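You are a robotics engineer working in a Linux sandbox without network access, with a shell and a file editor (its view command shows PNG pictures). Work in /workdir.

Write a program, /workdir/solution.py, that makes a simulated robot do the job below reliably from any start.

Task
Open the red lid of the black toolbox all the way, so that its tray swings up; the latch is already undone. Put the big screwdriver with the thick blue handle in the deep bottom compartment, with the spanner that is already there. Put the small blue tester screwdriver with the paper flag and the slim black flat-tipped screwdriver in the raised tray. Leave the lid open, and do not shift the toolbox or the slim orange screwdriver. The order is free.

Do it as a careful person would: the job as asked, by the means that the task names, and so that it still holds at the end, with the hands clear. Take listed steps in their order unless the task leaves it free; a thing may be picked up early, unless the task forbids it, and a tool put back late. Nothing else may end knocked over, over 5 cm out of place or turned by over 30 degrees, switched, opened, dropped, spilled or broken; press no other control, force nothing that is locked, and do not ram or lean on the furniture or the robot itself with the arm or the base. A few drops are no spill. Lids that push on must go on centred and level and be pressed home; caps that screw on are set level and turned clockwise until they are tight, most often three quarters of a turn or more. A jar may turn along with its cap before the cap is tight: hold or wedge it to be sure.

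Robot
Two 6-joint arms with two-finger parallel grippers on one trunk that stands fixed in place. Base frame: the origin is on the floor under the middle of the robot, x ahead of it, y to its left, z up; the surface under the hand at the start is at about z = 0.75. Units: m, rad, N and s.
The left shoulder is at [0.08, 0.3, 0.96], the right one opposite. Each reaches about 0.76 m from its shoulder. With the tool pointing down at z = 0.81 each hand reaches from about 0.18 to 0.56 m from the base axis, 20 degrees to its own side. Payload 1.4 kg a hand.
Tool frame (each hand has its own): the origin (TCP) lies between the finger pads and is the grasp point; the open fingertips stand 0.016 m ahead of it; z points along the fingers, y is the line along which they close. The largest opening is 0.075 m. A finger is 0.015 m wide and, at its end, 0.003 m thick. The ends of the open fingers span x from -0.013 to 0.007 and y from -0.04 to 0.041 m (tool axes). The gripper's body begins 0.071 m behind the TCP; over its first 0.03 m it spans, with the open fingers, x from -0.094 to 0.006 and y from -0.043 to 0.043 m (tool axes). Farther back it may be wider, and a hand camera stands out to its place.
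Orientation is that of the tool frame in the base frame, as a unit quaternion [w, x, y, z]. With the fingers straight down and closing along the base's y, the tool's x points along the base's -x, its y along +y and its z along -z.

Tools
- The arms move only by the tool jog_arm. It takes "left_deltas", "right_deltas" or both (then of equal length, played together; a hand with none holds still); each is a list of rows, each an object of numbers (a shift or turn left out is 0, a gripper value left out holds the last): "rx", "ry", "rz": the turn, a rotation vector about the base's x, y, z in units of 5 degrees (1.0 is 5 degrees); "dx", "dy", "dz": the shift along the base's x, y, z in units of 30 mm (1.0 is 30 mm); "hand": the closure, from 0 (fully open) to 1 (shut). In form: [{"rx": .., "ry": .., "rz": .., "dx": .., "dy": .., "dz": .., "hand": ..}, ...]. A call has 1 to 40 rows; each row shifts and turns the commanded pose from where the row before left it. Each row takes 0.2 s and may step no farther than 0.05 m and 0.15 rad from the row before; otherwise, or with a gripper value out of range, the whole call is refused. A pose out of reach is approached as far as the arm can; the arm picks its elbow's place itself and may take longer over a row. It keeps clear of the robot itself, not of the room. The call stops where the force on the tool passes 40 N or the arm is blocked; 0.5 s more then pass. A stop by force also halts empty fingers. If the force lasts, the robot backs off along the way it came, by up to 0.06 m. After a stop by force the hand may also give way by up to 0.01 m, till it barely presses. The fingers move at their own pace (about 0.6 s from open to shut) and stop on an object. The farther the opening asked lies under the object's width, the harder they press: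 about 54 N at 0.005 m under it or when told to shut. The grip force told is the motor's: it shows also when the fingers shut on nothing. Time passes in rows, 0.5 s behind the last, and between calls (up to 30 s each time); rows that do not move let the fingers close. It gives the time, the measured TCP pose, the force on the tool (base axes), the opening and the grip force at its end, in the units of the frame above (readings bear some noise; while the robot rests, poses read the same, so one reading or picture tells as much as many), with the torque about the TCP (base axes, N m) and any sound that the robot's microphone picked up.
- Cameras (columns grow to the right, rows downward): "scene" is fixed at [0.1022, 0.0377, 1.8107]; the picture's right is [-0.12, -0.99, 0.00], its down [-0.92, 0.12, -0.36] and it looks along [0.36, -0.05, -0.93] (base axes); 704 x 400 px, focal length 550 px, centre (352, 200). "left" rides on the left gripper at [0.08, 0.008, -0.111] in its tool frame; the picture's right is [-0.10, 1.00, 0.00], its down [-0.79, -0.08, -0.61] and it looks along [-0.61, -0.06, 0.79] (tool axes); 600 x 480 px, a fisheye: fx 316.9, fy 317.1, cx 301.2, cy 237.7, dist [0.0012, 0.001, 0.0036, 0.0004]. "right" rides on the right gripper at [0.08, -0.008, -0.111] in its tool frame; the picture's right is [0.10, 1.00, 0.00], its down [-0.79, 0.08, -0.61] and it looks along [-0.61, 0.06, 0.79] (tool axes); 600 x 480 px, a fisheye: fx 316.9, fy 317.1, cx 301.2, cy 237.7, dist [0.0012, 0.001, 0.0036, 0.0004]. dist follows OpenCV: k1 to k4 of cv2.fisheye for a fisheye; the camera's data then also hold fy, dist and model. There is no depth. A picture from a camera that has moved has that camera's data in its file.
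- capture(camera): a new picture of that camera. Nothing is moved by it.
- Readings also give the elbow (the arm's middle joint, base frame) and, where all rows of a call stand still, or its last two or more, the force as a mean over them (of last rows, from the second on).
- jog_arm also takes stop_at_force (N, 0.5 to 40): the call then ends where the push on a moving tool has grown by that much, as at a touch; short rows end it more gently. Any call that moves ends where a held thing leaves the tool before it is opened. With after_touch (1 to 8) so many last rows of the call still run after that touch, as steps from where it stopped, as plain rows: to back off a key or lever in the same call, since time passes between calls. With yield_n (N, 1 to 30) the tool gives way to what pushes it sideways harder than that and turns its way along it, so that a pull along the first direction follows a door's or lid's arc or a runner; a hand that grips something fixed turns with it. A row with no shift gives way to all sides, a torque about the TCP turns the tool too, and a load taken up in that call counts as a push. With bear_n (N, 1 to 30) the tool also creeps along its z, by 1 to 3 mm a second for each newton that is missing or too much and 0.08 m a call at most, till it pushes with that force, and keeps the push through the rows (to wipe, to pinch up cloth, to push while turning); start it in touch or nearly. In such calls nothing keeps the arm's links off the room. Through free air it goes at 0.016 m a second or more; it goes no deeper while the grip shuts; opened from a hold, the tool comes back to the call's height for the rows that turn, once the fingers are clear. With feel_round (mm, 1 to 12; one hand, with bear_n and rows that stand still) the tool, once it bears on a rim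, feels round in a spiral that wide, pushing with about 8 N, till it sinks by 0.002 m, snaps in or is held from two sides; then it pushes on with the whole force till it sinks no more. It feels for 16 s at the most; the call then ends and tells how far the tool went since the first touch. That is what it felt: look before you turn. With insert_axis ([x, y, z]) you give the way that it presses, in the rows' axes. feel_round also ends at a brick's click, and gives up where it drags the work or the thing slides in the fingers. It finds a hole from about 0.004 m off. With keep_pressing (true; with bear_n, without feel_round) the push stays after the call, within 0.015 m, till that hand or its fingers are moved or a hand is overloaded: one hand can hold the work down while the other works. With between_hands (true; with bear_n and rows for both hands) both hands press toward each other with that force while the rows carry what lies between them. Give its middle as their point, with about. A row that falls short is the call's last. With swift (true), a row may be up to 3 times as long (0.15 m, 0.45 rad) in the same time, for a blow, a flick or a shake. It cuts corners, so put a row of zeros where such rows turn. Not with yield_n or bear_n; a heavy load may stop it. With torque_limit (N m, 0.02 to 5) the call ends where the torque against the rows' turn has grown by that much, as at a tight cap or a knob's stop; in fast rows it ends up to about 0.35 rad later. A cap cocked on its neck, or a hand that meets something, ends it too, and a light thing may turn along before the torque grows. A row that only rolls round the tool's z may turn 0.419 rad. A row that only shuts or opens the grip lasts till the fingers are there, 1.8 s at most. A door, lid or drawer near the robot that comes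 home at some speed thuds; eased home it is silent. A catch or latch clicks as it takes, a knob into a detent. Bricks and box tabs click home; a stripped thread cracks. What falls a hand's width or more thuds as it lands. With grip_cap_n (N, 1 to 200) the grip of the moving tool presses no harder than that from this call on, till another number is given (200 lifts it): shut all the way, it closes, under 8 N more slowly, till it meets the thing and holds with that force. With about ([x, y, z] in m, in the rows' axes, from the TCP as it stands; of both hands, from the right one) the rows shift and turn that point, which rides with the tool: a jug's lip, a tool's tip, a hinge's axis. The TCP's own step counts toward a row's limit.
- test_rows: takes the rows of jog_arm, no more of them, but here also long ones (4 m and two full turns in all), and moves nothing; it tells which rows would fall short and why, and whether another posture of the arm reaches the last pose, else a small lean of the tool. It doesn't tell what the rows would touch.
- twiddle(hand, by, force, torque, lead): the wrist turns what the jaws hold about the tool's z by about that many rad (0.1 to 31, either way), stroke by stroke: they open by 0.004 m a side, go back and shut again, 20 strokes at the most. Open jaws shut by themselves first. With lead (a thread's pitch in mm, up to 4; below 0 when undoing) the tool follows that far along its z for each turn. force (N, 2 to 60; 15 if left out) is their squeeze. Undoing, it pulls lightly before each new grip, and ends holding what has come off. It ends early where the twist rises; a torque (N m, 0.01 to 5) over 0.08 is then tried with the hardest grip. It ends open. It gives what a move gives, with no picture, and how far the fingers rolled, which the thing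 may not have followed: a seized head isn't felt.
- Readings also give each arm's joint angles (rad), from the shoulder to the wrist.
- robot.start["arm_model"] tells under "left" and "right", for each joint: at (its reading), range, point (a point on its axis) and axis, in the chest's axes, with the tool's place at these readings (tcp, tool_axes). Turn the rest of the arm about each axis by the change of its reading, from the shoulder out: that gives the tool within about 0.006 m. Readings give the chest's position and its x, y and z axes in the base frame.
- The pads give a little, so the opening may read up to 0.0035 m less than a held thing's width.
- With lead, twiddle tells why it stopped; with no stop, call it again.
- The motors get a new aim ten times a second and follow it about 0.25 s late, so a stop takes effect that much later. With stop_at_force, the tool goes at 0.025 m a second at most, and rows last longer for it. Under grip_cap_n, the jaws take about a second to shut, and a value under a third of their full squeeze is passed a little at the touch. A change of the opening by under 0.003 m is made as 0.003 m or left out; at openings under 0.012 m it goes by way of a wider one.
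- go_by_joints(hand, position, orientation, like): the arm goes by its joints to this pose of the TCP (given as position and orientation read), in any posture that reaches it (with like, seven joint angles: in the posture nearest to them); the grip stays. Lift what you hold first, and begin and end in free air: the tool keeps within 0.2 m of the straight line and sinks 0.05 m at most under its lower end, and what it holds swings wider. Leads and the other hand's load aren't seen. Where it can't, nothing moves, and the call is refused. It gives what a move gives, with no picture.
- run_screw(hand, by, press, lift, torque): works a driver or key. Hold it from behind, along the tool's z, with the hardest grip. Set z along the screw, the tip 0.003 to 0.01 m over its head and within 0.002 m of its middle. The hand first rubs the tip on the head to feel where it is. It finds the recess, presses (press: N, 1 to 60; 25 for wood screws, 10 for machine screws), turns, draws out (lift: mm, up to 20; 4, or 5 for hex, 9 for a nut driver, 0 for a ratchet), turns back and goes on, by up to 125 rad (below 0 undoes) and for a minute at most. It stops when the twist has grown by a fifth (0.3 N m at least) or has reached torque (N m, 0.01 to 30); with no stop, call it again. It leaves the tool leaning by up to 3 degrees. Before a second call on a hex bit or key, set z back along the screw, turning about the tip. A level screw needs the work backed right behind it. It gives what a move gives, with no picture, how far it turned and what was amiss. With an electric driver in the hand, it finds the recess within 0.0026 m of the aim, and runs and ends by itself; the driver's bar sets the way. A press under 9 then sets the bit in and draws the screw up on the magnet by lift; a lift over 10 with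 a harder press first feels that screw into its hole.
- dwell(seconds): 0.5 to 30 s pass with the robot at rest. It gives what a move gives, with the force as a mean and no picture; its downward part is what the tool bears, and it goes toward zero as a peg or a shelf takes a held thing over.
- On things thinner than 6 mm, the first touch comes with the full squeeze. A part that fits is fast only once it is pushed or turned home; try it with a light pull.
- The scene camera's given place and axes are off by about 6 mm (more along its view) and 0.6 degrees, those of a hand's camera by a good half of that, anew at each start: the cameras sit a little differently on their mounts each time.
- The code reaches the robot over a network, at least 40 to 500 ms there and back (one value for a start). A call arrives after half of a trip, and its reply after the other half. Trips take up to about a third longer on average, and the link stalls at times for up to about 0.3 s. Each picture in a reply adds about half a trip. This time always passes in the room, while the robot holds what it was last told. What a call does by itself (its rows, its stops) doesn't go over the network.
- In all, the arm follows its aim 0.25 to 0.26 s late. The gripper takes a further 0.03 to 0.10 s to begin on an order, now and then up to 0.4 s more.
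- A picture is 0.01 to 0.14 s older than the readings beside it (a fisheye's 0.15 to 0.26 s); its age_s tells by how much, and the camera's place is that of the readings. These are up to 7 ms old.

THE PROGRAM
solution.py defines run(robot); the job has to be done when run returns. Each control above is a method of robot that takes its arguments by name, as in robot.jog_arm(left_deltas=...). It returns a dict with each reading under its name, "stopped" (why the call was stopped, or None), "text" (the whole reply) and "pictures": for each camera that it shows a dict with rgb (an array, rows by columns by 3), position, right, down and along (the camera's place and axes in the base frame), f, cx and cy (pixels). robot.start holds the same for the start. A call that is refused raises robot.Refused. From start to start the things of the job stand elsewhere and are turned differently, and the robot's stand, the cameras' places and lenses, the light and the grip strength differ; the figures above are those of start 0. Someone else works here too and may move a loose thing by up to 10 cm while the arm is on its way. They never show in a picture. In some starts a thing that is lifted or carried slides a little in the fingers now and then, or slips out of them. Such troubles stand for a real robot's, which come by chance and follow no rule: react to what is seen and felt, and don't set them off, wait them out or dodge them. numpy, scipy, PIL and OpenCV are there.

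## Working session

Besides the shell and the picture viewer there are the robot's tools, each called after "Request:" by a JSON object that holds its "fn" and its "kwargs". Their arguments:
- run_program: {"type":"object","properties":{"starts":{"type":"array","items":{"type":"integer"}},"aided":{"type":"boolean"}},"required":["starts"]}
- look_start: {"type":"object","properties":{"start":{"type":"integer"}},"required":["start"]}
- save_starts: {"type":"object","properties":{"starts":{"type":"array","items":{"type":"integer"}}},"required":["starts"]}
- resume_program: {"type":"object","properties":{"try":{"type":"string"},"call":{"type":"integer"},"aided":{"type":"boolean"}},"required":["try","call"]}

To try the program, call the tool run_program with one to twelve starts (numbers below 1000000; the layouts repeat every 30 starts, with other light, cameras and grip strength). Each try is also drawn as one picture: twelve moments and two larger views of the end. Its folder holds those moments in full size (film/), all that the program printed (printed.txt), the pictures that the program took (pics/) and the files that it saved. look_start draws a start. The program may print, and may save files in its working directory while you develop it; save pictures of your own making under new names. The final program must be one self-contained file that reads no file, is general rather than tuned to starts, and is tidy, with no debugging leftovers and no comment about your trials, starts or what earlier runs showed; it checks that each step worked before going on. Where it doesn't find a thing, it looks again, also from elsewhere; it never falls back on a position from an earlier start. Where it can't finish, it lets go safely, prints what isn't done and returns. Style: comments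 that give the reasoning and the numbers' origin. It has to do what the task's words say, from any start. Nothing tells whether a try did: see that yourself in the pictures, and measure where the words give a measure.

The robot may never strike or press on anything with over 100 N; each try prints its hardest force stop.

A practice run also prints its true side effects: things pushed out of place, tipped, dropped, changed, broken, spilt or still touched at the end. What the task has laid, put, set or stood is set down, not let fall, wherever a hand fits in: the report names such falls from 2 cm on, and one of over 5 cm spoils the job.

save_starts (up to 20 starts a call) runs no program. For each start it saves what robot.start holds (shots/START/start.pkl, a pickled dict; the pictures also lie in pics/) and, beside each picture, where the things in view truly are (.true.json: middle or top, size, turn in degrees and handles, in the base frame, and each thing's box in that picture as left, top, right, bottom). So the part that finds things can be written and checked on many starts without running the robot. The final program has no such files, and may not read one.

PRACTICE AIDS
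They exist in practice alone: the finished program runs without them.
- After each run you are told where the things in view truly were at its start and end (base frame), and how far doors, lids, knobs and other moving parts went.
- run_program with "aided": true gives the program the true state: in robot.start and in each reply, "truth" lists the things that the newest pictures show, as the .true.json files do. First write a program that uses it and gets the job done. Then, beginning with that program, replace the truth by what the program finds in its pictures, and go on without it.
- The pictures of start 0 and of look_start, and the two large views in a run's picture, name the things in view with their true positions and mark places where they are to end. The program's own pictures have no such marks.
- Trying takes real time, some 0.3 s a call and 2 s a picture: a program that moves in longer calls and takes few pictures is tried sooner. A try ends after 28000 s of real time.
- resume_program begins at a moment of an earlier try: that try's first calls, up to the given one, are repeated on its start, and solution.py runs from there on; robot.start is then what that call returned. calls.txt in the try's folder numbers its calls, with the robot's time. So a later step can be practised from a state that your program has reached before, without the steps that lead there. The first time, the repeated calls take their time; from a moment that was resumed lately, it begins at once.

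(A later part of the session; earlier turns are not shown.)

View /workdir/pics/a.png

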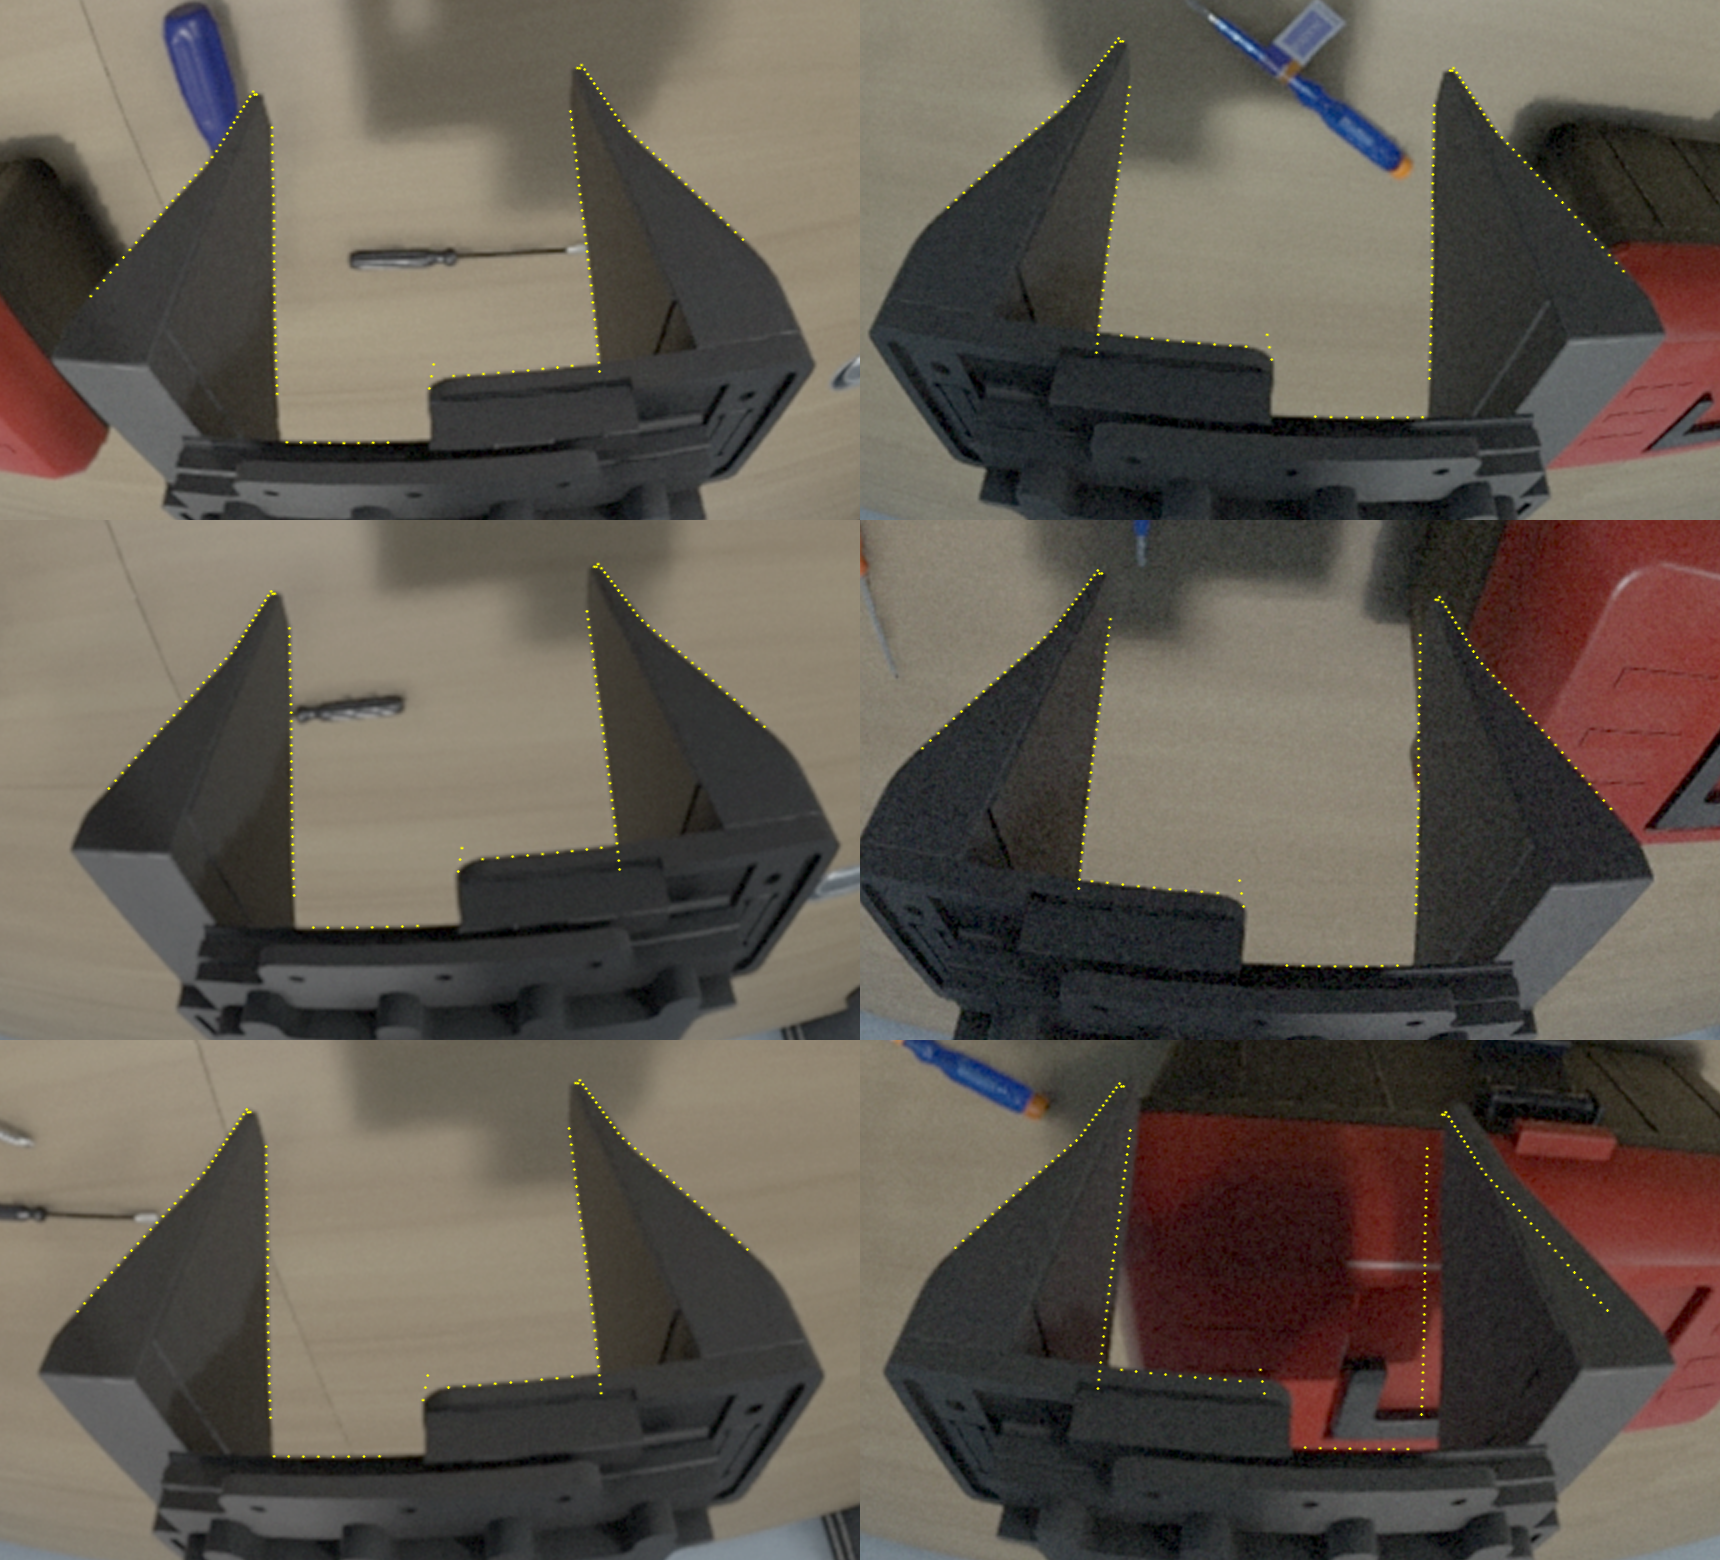

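```bash
cd /workdir; ls; ls tools runs; wc -l tools/*.py; cat tools/mk.sh; cat tools/base.py tools/cam.py tools/kin.py
```

```text
pics
runs
shots
solution.py
start0
tools
runs:
002_start1
004_start0
005_start19
006_start0
006_start12
006_start39
007_start0

tools:
base.py
cam.py
e1.py
e2.py
e3.py
e4.py
fingers.py
fit.py
fit2.py
kin.py
mk.sh
mont.py
shape.py
shape2.py
shape3.py
truth_table.py
   49 tools/base.py
   25 tools/cam.py
   24 tools/e1.py
   14 tools/e2.py
   14 tools/e3.py
   37 tools/e4.py
   78 tools/fingers.py
  102 tools/fit.py
   67 tools/fit2.py
   30 tools/kin.py
   14 tools/mont.py
   35 tools/shape.py
   42 tools/shape2.py
   33 tools/shape3.py
   15 tools/truth_table.py
  579 total
#!/bin/bash
# builds an experiment into solution.py
cat tools/base.py tools/cam.py tools/kin.py tools/fit.py "$@" | grep -v '^from \(cam\|base\|kin\|fit\) import' > solution.py
import numpy as np, cv2, pickle, json, time
from scipy.spatial.transform import Rotation as Rot
np.set_printoptions(precision=4, suppress=True, linewidth=160)
def quat2R(q): return Rot.from_quat([q[1],q[2],q[3],q[0]]).as_matrix()
def R2quat(R):
    q=Rot.from_matrix(R).as_quat(); return [float(q[3]),float(q[0]),float(q[1]),float(q[2])]
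def rv(v): return Rot.from_rotvec(v).as_matrix()
def Rx(d): return rv([np.radians(d),0,0])
def Ry(d): return rv([0,np.radians(d),0])
def Rz(d): return rv([0,0,np.radians(d)])
DOWN=np.diag([-1.,1,-1])
class Dev:
    def __init__(s,robot):
        s.r=robot; s.last=robot.start; s.log=[]
        s.cmd={h:s.pose(h) for h in ('left','right')}
    def pose(s,h):
        return np.array(s.last[h+'_position']),quat2R(s.last[h+'_orientation'])
    def rows(s,h,way,step=0.03,turn=0.12,hand=None):
        p,R=s.cmd[h]; out=[]
        for (q,Q) in way:
            q=np.array(q,float)
            d=q-p; w=Rot.from_matrix(Q@R.T).as_rotvec()
            n=max(1,int(np.ceil(max(np.linalg.norm(d)/step,np.linalg.norm(w)/turn))))
            for i in range(n):
                r=dict(zip(('dx','dy','dz','rx','ry','rz'),map(float,np.r_[d/n/0.03,np.degrees(w/n)/5])))
                if hand is not None: r['hand']=hand
                out.append(r)
            p,R=q,Q
        s.cmd[h]=(p,R)
        return out
    def go(s,h,way,step=0.03,turn=0.12,hand=None,**kw):
        rows=s.rows(h,way,step,turn,hand)
        for i in range(0,len(rows),40):
            s.last=s.r.jog_arm(**{h+'_deltas':rows[i:i+40]},**kw)
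            if s.last['stopped']: print('STOP',s.last['stopped']); break
        s.tell(h)
    def tell(s,h):
        p,R=s.pose(h); c,C=s.cmd[h]
        print(h,'t',s.last['time_s'],'cmd',c,'err mm',(p-c)*1e3,'deg',np.degrees(Rot.from_matrix(R@C.T).as_rotvec()),'F',s.last[h+'_force'],'w',s.last[h+'_gripper_width'],s.last[h+'_joint angles'],list(s.last['pictures']))
    def snap(s,cam):
        r=s.r.capture(camera=cam); s.log.append(r); return r
    def save(s,name='log.pkl'): pickle.dump(s.log,open(name,'wb'))
def O(yaw,tilt,roll=0): return Rz(yaw)@Ry(-tilt)@DOWN@Rz(roll)
def settle(d,h,p,R,tol=0.001,n=5,**kw):
    for i in range(n):
        m,M=d.pose(h); c,C=d.cmd[h]
        if np.linalg.norm(p-m)<tol: break
        d.go(h,[(c+(p-m),R@M.T@C)],**kw)
    print('   settled',(d.pose(h)[0]-p)*1e3,i)
import numpy as np
def project(c,P):
    P=np.asarray(P,float)
    A=np.array([c['right'],c['down'],c['along']],float)
    q=(P-np.asarray(c['position']))@A.T
    if c.get('model')=='fisheye':
        r=np.hypot(q[...,0],q[...,1])+1e-12; th=np.arctan2(r,q[...,2]); k=c['dist']; t2=th*th
        td=th*(1+t2*(k[0]+t2*(k[1]+t2*(k[2]+t2*k[3]))))
        return np.stack([c['cx']+c['f']*td*q[...,0]/r,c['cy']+c['fy']*td*q[...,1]/r],-1)
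    return np.stack([c['cx']+c['f']*q[...,0]/q[...,2],c['cy']+c['f']*q[...,1]/q[...,2]],-1)
def rays(c,uv):
    uv=np.asarray(uv,float)
    A=np.array([c['right'],c['down'],c['along']],float)
    x=(uv[...,0]-c['cx'])/c['f']; y=(uv[...,1]-c['cy'])/c.get('fy',c['f'])
    if c.get('model')=='fisheye':
        td=np.hypot(x,y)+1e-12; th=td.copy(); k=c['dist']
        for _ in range(5):
            t2=th*th; th=td/(1+t2*(k[0]+t2*(k[1]+t2*(k[2]+t2*k[3]))))
        d=np.stack([np.sin(th)*x/td,np.sin(th)*y/td,np.cos(th)],-1)
    else:
        d=np.stack([x,y,np.ones_like(x)],-1); d/=np.linalg.norm(d,axis=-1,keepdims=True)
    return d@A
def onplane(c,uv,z):
    d=rays(c,uv); p=np.asarray(c['position'])
    return p+d*((z-p[2])/d[...,2])[...,None]
import numpy as np
from base import *
L1,L2,L3,BEND=0.264,0.2522,0.074,0.2402
WRIST=np.array([-0.0443,0,-0.167])
LO=np.array([-2.583,-1.536,0.035,-1.536,0.035,-2.059]); HI=np.array([3.019,2.059,3.054,1.536,3.107,2.059])
def fk(h,q):
    s=1 if h=='right' else -1
    if len(q)==7: q=[q[0],q[1]]+list(q[3:])
    a,b,c=q[1],q[1]+q[2]-BEND,q[1]+q[2]+q[3]
    Z=rv([0,0,s*q[0]])
    W=np.array([0.06,-0.3*s,0.96])+Z@[0.02+L1*np.sin(a)+L2*np.sin(b)+L3*np.sin(c),0,L1*np.cos(a)+L2*np.cos(b)+L3*np.cos(c)]
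    R=Z@rv([0,c-np.pi,0])@rv([-s*(q[4]-np.pi/2),0,0])@rv([0,0,-s*q[5]])@DOWN
    return W-R@WRIST,R
def ik(h,p,R):
    s=1 if h=='right' else -1
    W=np.asarray(p)+R@WRIST-[0.06,-0.3*s,0.96]
    yaw=np.arctan2(W[1],W[0])
    M=rv([0,0,-yaw])@R@DOWN
    # M = Ry(c-pi) Rx(e) Rz(g)
    e=-np.arcsin(np.clip(M[1,2],-1,1)); c=np.pi+np.arctan2(M[0,2],M[2,2]); g=np.arctan2(M[1,0],M[1,1])
    x=np.hypot(W[0],W[1])-0.02-L3*np.sin(c); z=W[2]-L3*np.cos(c)
    d=np.hypot(x,z)
    ce=(d*d-L1*L1-L2*L2)/(2*L1*L2)
    el=np.arccos(np.clip(ce,-1,1))
    a=np.arctan2(x,z)-np.arctan2(L2*np.sin(el),L1+L2*np.cos(el))
    q=np.array([s*yaw,a,el+BEND,c-a-el-BEND,np.pi/2-s*e,-s*g])
    return q,L1+L2-d
def margin(h,p,R):
    q,slack=ik(h,p,R)
    return min((q-LO).min(),(HI-q).min()),slack
```

```bash
cd /workdir; cat tools/fit.py tools/fit2.py tools/fingers.py tools/e4.py tools/mont.py
```

```text
import numpy as np, cv2
from scipy.ndimage import map_coordinates
from scipy.optimize import least_squares
from cam import *
from base import *
def ring(a,b,r,z,n=5):
    t=np.linspace(0,np.pi/2,n); out=[]
    for k,(sx,sy) in enumerate(((1,1),(-1,1),(-1,-1),(1,-1))):
        u=t+k*np.pi/2
        out.append(np.c_[sx*(a-r)+r*np.cos(u),sy*(b-r)+r*np.sin(u),np.full(n,z)])
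    return np.vstack(out)
def lidverts(s):
    a,b,r0,z1,i1,r1,z2,i2,r2,z3,i3,r3=s
    return np.vstack([ring(a,b,r0,0.095),ring(a-i1,b-i1,r1,z1),ring(a-i2,b-i2,r2,z2),ring(a-i3,b-i3,r3,z3)])
def hull_edges(V,eye):
    d=V-eye; ax=d.mean(0); ax/=np.linalg.norm(ax)
    e1=np.cross(ax,[0.1,0.9,0.2]); e1/=np.linalg.norm(e1); e2=np.cross(ax,e1)
    q=np.c_[d@e1,d@e2]/np.maximum(d@ax,1e-3)[:,None]
    i=cv2.convexHull(q.astype(np.float32),returnPoints=False).ravel()
    return i,np.roll(i,-1)
def moved(c,x):
    R=rv(x[3:6]); d=dict(c); d['position']=np.asarray(c['position'])+x[:3]
    for k in ('right','down','along'): d[k]=R@np.asarray(c[k])
    return d
def redness(rgb):
    f=cv2.GaussianBlur(rgb.astype(np.float32),(0,0),0.8)
    return f[...,0]-1.25*np.maximum(f[...,1],f[...,2]),(f[...,0]-np.maximum(f[...,1],f[...,2]))/(f[...,0]+6)
def samples(c,V,gap=5):
    i,j=hull_edges(V,np.asarray(c['position']))
    L=np.linalg.norm(project(c,V[i])-project(c,V[j]),axis=1)
    cum=np.r_[0,np.cumsum(L)]; t=np.arange(gap/2,cum[-1],gap)
    k=np.searchsorted(cum,t)-1; w=(t-cum[k])/L[k]
    return i[k],j[k],w
def points(V,I): 
    i,j,w=I; return V[i]+(V[j]-V[i])*w[:,None]
def measure(c,ch,V,I,reach,free=None):
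    P=points(V,I); uv=project(c,P)
    T=V[I[1]]-V[I[0]]; T/=np.linalg.norm(T,axis=1)[:,None]
    t=project(c,P+T*1e-4)-uv; t/=np.linalg.norm(t,axis=1)[:,None]
    n=np.c_[t[:,1],-t[:,0]]
    inner=project(c,P+(V.mean(0)-P)*0.02)-uv
    n*=-np.sign((n*inner).sum(1))[:,None]
    s=np.arange(-reach-3,reach+3.01,0.5)
    q=uv[:,None]+s[None,:,None]*n[:,None]
    lin,chroma=ch
    A=map_coordinates(lin,[q[...,1],q[...,0]],order=1,mode='nearest')
    C=map_coordinates(chroma,[q[...,1],q[...,0]],order=1,mode='nearest')
    k=6
    inside,outside=C[:,:-2*k],C[:,2*k:]
    step=A[:,k-3:-k-3]-A[:,k+3:-k+3]
    score=np.where((inside>0.38)&(outside<0.42)&(A[:,2*k:]<0.4*A[:,:-2*k]),step,0)
    b=score.argmax(1); r=np.arange(len(b))
    ok=(score[r,b]>4)&(b>0)&(b<score.shape[1]-1)
    w=b[:,None]+np.arange(2*k+1)
    prof=A[r[:,None],w]; hi=prof[:,:2].mean(1); lo=prof[:,-2:].mean(1)
    off=s[b+k]+(np.clip((prof-lo[:,None])/np.maximum(hi-lo,1e-3)[:,None],0,1).sum(1)-k-0.5)*0.5
    hit=uv+off[:,None]*n
    H,W=lin.shape
    ok&=(hit[:,0]>4)&(hit[:,0]<W-5)&(hit[:,1]>4)&(hit[:,1]<H-5)
    if free is not None: ok&=free[np.clip(hit[:,1].astype(int),0,H-1),np.clip(hit[:,0].astype(int),0,W-1)]
    return tuple(a[ok] for a in I),hit[ok],n[ok]
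def fingermask(c,p,R,w,pad=9):
    m=np.zeros(c['rgb'].shape[:2],np.uint8)
    def fill(P):
        P=np.array(P); Q=np.vstack([P[i]+(P[j]-P[i])*t for i in range(len(P)) for j in range(i) for t in (0,.25,.5,.75,1)])
        cv2.fillConvexPoly(m,cv2.convexHull(project(c,p+Q@R.T).astype(np.int32)),1)
    for s in (1,-1):
        fill([[x,s*(w/2+y),z] for x,y,z in [(0.007,0,0.016),(-0.005,0,0.016),(0.007,0.003,0.016),(0.007,0.023,-0.055),(0.007,0.023,-0.07),(0.007,0,-0.07),(-0.05,0,-0.045),(-0.07,0.02,-0.07),(-0.07,0,-0.06)]])
    fill([[x,y,z] for x in (0.007,-0.09) for y in (-0.045,0.045) for z in (-0.062,-0.1)])
    if pad: m=cv2.dilate(m,np.ones((2*pad+1,2*pad+1),np.uint8))
    yy,xx=np.mgrid[:480,:600]; m[np.hypot(xx-301,yy-238)>335]=1
    return m==0
def fitpose(c,V,free,x=None,reaches=(40,25,12,6,4),sig=(0.012,0.07)):
    ch=redness(c['rgb']); x=np.zeros(6) if x is None else x
    for reach in reaches:
        cc=moved(c,x); I,hit,n=measure(cc,ch,V,samples(cc,V),reach,free); P=points(V,I)
        f=lambda x: np.r_[((project(moved(c,x),P)-hit)*n).sum(1)/max(1,reach/6),x[:3]/sig[0],x[3:]/sig[1]]
        r=least_squares(f,x,loss='soft_l1',x_scale=0.01); x=r.x
    return x,r,(I,hit,n)
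def draw(c,V,hit=None,g=0.6):
    im=(255*(c['rgb']/255.)**g).astype(np.uint8).copy()
    for u in project(c,points(V,samples(c,V,3))):
        cv2.circle(im,(int(u[0]*16),int(u[1]*16)),10,(255,255,0),-1,cv2.LINE_AA,4)
    if hit is not None:
        for u in hit: cv2.circle(im,(int(u[0]*16),int(u[1]*16)),10,(0,255,255),-1,cv2.LINE_AA,4)
    return im
def tile(ims,out='pics/a.png',cols=4,size=(500,400)):
    W=np.zeros((size[1]*((len(ims)+cols-1)//cols),size[0]*cols,3),np.uint8)
    for i,im in enumerate(ims):
        k=min(size[0]/im.shape[1],size[1]/im.shape[0]); im=cv2.resize(im,None,fx=k,fy=k,interpolation=cv2.INTER_AREA if k<1 else cv2.INTER_CUBIC)[:size[1],:size[0]]
        W[(i//cols)*size[1]:,(i%cols)*size[0]:][:im.shape[0],:im.shape[1]]=im
    cv2.imwrite(out,W[...,::-1])
def rect(c,o,u,v,U,V,s=4000,g=0.5,grid=0.01):
    a=np.arange(U[0],U[1],1/s); b=np.arange(V[0],V[1],1/s)
    P=np.array(o)+a[None,:,None]*np.array(u)+b[:,None,None]*np.array(v)
    uv=project(c,P).astype(np.float32)
    im=(255*(cv2.remap(c['rgb'],uv[...,0],uv[...,1],cv2.INTER_CUBIC)/255.)**g).astype(np.uint8).copy()
    for x in np.arange(np.ceil(U[0]/grid),U[1]/grid):
        X=min(int((x*grid-U[0])*s),im.shape[1]-1); im[::4,X]=(255,255,0); cv2.putText(im,str(int(round(x*grid*1000))),(X+2,12),0,0.35,(0,255,255))
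    for y in np.arange(np.ceil(V[0]/grid),V[1]/grid):
        Y=min(int((y*grid-V[0])*s),im.shape[0]-1); im[Y,::4]=(255,255,0); cv2.putText(im,str(int(round(y*grid*1000))),(2,Y-2),0,0.35,(0,255,255))
    return im
import numpy as np, cv2
from fit import *
def parts(s,theta=0):
    a,b,r0,z1,i1,r1,z2,i2,r2,z3,i3,r3, ar,br,rr,zr, at,bt,rt,ab,bb,rb,zb=s
    lid=lidverts(s[:12]); piv=np.array([0.075,0,0.095])
    return [piv+(lid-piv)@Ry(theta).T,np.vstack([ring(ar,br,rr,0.095),ring(ar,br,rr,zr)]),np.vstack([ring(at,bt,rt,zr),ring(ab,bb,rb,zb)])]
def channels(rgb):
    f=cv2.GaussianBlur(rgb.astype(np.float32),(0,0),0.8)
    return f[...,0]-1.25*np.maximum(f[...,1],f[...,2]),(f[...,0]-np.maximum(f[...,1],f[...,2]))/(f[...,0]+6),f.mean(2)
def normals(c,V,I):
    P=points(V,I); uv=project(c,P)
    T=V[I[1]]-V[I[0]]; T/=np.linalg.norm(T,axis=1)[:,None]
    t=project(c,P+T*1e-4)-uv; t/=np.linalg.norm(t,axis=1)[:,None]
    n=np.c_[t[:,1],-t[:,0]]
    inner=project(c,P+(V.mean(0)-P)*0.02)-uv
    return uv,n*-np.sign((n*inner).sum(1))[:,None]
def seek(ch,uv,n,reach,red):
    s=np.arange(-reach-3,reach+3.01,0.5); k=6
    t=np.c_[n[:,1],-n[:,0]]
    def prof(im): 
        out=0
        for a in (-1.5,0,1.5):
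            q=uv[:,None]+s[None,:,None]*n[:,None]+a*t[:,None]
            out=out+map_coordinates(im,[q[...,1],q[...,0]],order=1,mode='nearest')/3
        return out
    C=prof(ch[1])
    if red:
        A=prof(ch[0]); step=A[:,k-3:-k-3]-A[:,k+3:-k+3]
        score=np.where((C[:,:-2*k]>0.38)&(C[:,2*k:]<0.42)&(A[:,2*k:]<0.4*A[:,:-2*k]),step/4,0)
    else:
        A=-prof(ch[2]); step=np.log((2-A[:,k+3:-k+3])/(2-A[:,k-3:-k-3]))
        score=np.where((C[:,2*k:]<0.42),step/0.2,0)
    b=score.argmax(1); r=np.arange(len(b))
    ok=(score[r,b]>1)&(b>0)&(b<score.shape[1]-1)
    w=b[:,None]+np.arange(2*k+1)
    p=A[r[:,None],w]; hi=p[:,:2].mean(1); lo=p[:,-2:].mean(1)
    off=s[b+k]+(np.clip((p-lo[:,None])/np.maximum(hi-lo,1e-3)[:,None],0,1).sum(1)-k-0.5)*0.5
    return uv+off[:,None]*n,ok
def measure2(c,ch,Vs,reach,free,use=(0,1,2)):
    H,W=ch[0].shape; Is=[samples(c,V) for V in Vs]; masks=[]
    for V,I in zip(Vs,Is):
        m=np.zeros((H,W),np.uint8); cv2.fillPoly(m,[np.round(project(c,points(V,I))).astype(np.int32)],1); masks.append(m>0)
    def at(m,u): return m[np.clip(np.round(u[:,1]).astype(int),0,H-1),np.clip(np.round(u[:,0]).astype(int),0,W-1)]
    out=[]
    for k,(V,I) in enumerate(zip(Vs,Is)):
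        uv,n=normals(c,V,I); hit,ok=seek(ch,uv,n,reach,k==0)
        ok&=(hit[:,0]>4)&(hit[:,0]<W-5)&(hit[:,1]>4)&(hit[:,1]<H-5)&at(free,hit)&at(free,uv)&(k in use)
        if k:
            for j in range(3):
                if j!=k: ok&=~at(masks[j],uv+3*n)
        out.append((tuple(a[ok] for a in I),hit[ok],n[ok]))
    return out
def resid(c,Vs,M): return np.concatenate([((project(c,points(V,I))-hit)*n).sum(1) for V,(I,hit,n) in zip(Vs,M)])
def fitpose2(c,Vs,free,x=None,reaches=(30,18,10,6,4),sig=(0.012,0.06),ch=None):
    ch=ch or channels(c['rgb']); x=np.zeros(6) if x is None else x
    for reach in reaches:
        M=measure2(moved(c,x),ch,Vs,reach,free,(0,) if reach>20 else (0,1,2))
        f=lambda x: np.r_[resid(moved(c,x),Vs,M)/max(0.7,reach/5),2*x[:3]/sig[0],2*x[3:]/sig[1]]
        r=least_squares(f,x,loss='cauchy',x_scale=0.01); x=r.x
    return x,r,M
def draw2(c,Vs,M=None,g=0.6):
    im=(255*(c['rgb']/255.)**g).astype(np.uint8).copy()
    for V in Vs:
        for u in project(c,points(V,samples(c,V,4))): cv2.circle(im,(int(u[0]*16),int(u[1]*16)),9,(255,255,0),-1,cv2.LINE_AA,4)
    for m in M or []:
        for u in m[1]: cv2.circle(im,(int(u[0]*16),int(u[1]*16)),12,(0,255,255),-1,cv2.LINE_AA,4)
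    return im
import sys,pickle
sys.path.insert(0,'tools')
from fit2 import *
# right hand, tool frame; each line: vertices, with the dark side on its left in the picture; plane axis fixed
W=0.0375
lines=[('x',[[.007,-W-.0025,.0145],[.007,-.043,-.010],[.007,-.058,-.046]]),
       ('y',[[-.045,-W,-.040],[-.018,-W,-.003],[-.005,-W,.015]]),
       ('y',[[-.005,W,.015],[-.018,W,-.003],[-.045,W,-.040]]),
       ('x',[[.007,.059,-.050],[.007,.043,-.010],[.007,W+.0025,.0145]]),
       ('x',[[.007,-.024,-.060],[.007,-.005,-.060]]),
       ('x',[[.007,-.002,-.062],[.007,-.002,-.068]]),
       ('x',[[.007,.002,-.070],[.007,.018,-.070]]),
       ('x',[[.007,-W-.0005,.0158],[.007,-W-.0015,.0158]]),
       ('x',[[.007,W+.0015,.0158],[.007,W+.0005,.0158]])]
lines=[(a,np.array(v)) for a,v in lines]
SIGN=[1,-1,1,-1,-1,-1,-1,-1,1]
def toolcam(c,p,R,h):
    d=dict(c); d['position']=np.array([0.08,0.008 if h=='left' else -0.008,-0.111])
    d['position']=R.T@(c['position']-p)
    for k in ('right','down','along'): d[k]=R.T@c[k]
    return d
def fpoints(lines,m):
    P=[];T=[];idx=[]
    for k,(a,v) in enumerate(lines):
        for i in range(len(v)-1):
            n=max(2,int(np.linalg.norm(v[i+1]-v[i])/0.002))
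            for t in (np.arange(n)+.5)/n: P.append(v[i]+(v[i+1]-v[i])*t); T.append(v[i+1]-v[i]); idx.append(k)
    return np.array(P)*[1,m,1],np.array(T)*[1,m,1],np.array(idx)
INS=None
def fnormals(c,P,T,idx,m):
    uv=project(c,P); t=project(c,P+T*1e-3)-uv; t/=np.linalg.norm(t,axis=1)[:,None]; n=np.c_[t[:,1],-t[:,0]]
    out=np.array([[0,-1,0],[0,1,0],[0,-1,0],[0,1,0],[0,0,1],[0,1,0],[0,0,1],[0,0,1],[0,0,1]])[idx]*[1,m,1]
    return uv,n*np.sign((n*(project(c,P+out*1e-3)-uv)).sum(1))[:,None]
D=[]
for s in range(30):
    S=pickle.load(open(f'shots/{s}/start.pkl','rb'))
    for h in ('left','right'):
        c=toolcam(S['pictures'][h],np.array(S[h+'_position']),quat2R(S[h+'_orientation']),h)
        D.append(dict(s=s,h=h,c=c,m=1 if h=='right' else -1,x=np.zeros(6),ch=channels(c['rgb'])))
mean={h:{k:np.mean([d['c'][k] for d in D if d['h']==h],0) for k in ('position','right','down','along')} for h in ('left','right')}
print(mean)
for d in D: d['given']=np.r_[d['c']['position']-mean[d['h']]['position']]; d['c'].update(mean[d['h']])
for it in range(6):
    for d in D:
        P,T,idx=fpoints(lines,d['m'])
        for reach in ((16,10,6) if it<2 else (5,3)):
            uv,n=fnormals(moved(d['c'],d['x']),P,T,idx,d['m']); hit,ok=seek(d['ch'],uv,n,reach,False)
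            if reach>6: ok&=idx<7
            f=lambda x: np.r_[((project(moved(d['c'],x),P)-hit)*n).sum(1)[ok]/max(0.7,reach/5),2*x[:3]/0.003,2*x[3:]/0.006]
            r=least_squares(f,d['x'],loss='cauchy',x_scale=0.01); d['x']=r.x
        d['M']=(hit,n,ok); d['e']=np.median(abs(r.fun))
    good=[d for d in D if d['M'][2].sum()>100]
    mx=np.median([d['x']*[1,d['m'],1,d['m'],1,d['m']] for d in good],0)
    print(it,len(good),mx*1e3)
    for d in D: d['x']=d['x']-mx*[1,d['m'],1,d['m'],1,d['m']]
    ns=[[max(2,int(np.linalg.norm(v[i+1]-v[i])/0.002)) for i in range(len(v)-1)] for a,v in lines]
    def build(z):
        out=[];k=0
        for j,(a,v) in enumerate(lines):
            v=v.copy(); ax=0 if a=='y' else (2 if j in (4,6,7,8) else 1)
            v[:,ax]+=z[k:k+len(v)]; k+=len(v); out.append((a,v))
        return out
    def pts(L): return np.vstack([v[i]+(v[i+1]-v[i])*((np.arange(n)+.5)/n)[:,None] for (a,v),nn in zip(L,ns) for i,n in enumerate(nn)])
    cams=[moved(d['c'],d['x']) for d in good]
    def f(z):
        P=pts(build(z)); return np.concatenate([z/0.001]+[((project(c,P*[1,d['m'],1])-d['M'][0])*d['M'][1]).sum(1)[d['M'][2]] for c,d in zip(cams,good)])
    z=least_squares(f,np.zeros(sum(len(v) for a,v in lines)),loss='cauchy',x_scale=0.001).x; lines=build(z)
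for a,v in lines: print(a,(v*1e3).round(1).tolist())
X=np.array([d['x'] for d in D]); print('std',X.std(0)*1e3)
print('corr with given',[np.corrcoef(X[:,k],[d['given'][k] for d in D])[0,1].round(2) for k in range(3)])
for d in D[:26]: print(d['s'],d['h'],(d['x'][:3]*1e3).round(1),np.degrees(d['x'][3:]).round(2),d['M'][2].sum(),d['e'].round(2),(d['given']*1e3).round(1))
pickle.dump((lines,mean,{(d['s'],d['h']):d['x'] for d in D}),open('/tmp/fing.pkl','wb'))
ims=[]
for d in D[:6]:
    im=cv2.resize((255*(d['c']['rgb']/255.)**0.6).astype(np.uint8),None,fx=2,fy=2,interpolation=cv2.INTER_CUBIC)
    for u in project(moved(d['c'],d['x']),fpoints(lines,d['m'])[0])*2+0.5: cv2.circle(im,(int(u[0]*16),int(u[1]*16)),12,(255,255,0),-1,cv2.LINE_AA,4)
    ims.append(im[340:860,180:1040])
tile(ims,cols=2,size=(860,520))
S=np.array([70.28,138.44,13.4,119.3,4.3,12.2,123.9,6.6,13.0,132.6,13.65,12.4])*1e-3
def run(robot):
    d=Dev(robot)
    T={t['name']:t for t in robot.start['truth']}
    o=np.array(T['toolbox lid']['centre']); o[2]=0.75
    h='right'
    p,R=d.cmd[h]
    d.go(h,[(p+[0,0,0.06],R),(o+[-0.13,0,0.17],O(0,45)),(o+[-0.11,0,0.125],O(0,45))])
    c=d.snap(h)['pictures'][h]; p,R=d.pose(h)
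    V=lidverts(S)+o
    x,r,_=fitpose(c,V,fingermask(c,p,R,0.075)); print(x)
    D=rv(x[3:]); tcp=c['position']+x[:3]+D@(p-c['position']); off=tcp-p; print('off',off)
    A=np.array([-0.005,0,0.016])
    Rt=O(0,45); Rr=D.T@Rt
    pt=o+[-0.0715,0,0.094]-Rt@A-off
    d.go(h,[(pt+[-0.012,0,0.003],Rr)],hand=0.3); settle(d,h,pt+[-0.012,0,0.003],Rr)
    d.snap(h)
    settle(d,h,pt,Rr); d.snap(h)
    d.go(h,[d.cmd[h]],hand=1.0,grip_cap_n=15); d.go(h,[d.cmd[h]]); d.snap(h)
    piv=o+[0.075,0,0.095]; C=o+[-0.074,0,0.099]; Ct=Rt.T@(C-(pt+off))
    def arc(th,tilt):
        Rt=O(0,tilt); return piv+Ry(th)@(C-piv)-Rt@Ct-off,D.T@Rt
    last=0
    for th in (15,30,45,60,75,90,105,118):
        way=[arc(t,45-t*0.1) for t in np.linspace(last,th,4)[1:]]; last=th
        print(th,margin(h,*way[-1]))
        d.go(h,way); r=d.snap(h); r['state']=d.last
        T={t['name']:t for t in r['truth']}
        print('   lid',T.get('toolbox lid'),T.get('toolbox tray inside'))
    d.go(h,[d.cmd[h]],hand=0.0)
    p,R=d.cmd[h]
    d.go(h,[(p+[-0.02,0,0.03],R),(p+[-0.15,0,0.04],R)])
    r=d.snap(h); r['state']=d.last
    d.go(h,[(o+[-0.07,0,0.2],O(0,15))]); r=d.snap(h); r['state']=d.last
    d.go(h,[(o+[-0.15,-0.25,0.2],O(0,15))]); r=d.snap(h); r['state']=d.last
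    print(d.snap('scene')['truth'])
    d.save()
import sys,glob
from PIL import Image, ImageDraw
def mont(fs,out='pics/a.png',cols=3,g=0.6,size=(600,480)):
    n=len(fs); W=Image.new('RGB',(size[0]*min(cols,n),size[1]*((n+cols-1)//cols)))
    for i,f in enumerate(fs):
        im=Image.open(f).convert('RGB').point(lambda v:255*(v/255)**g)
        im.thumbnail(size); ImageDraw.Draw(im).text((3,3),'/'.join(f.split('/')[-3:]),fill=(255,255,0))
        W.paste(im,((i%cols)*size[0],(i//cols)*size[1]))
    W.save(out)
if __name__=='__main__':
    run=sys.argv[1]
    fs=sorted(f for f in glob.glob(f'runs/{run}*/pics/*.png') if '000_' not in f)
    if len(sys.argv)>2: fs=fs[int(sys.argv[2]):int(sys.argv[3])]
    mont(fs); print(len(fs))
```

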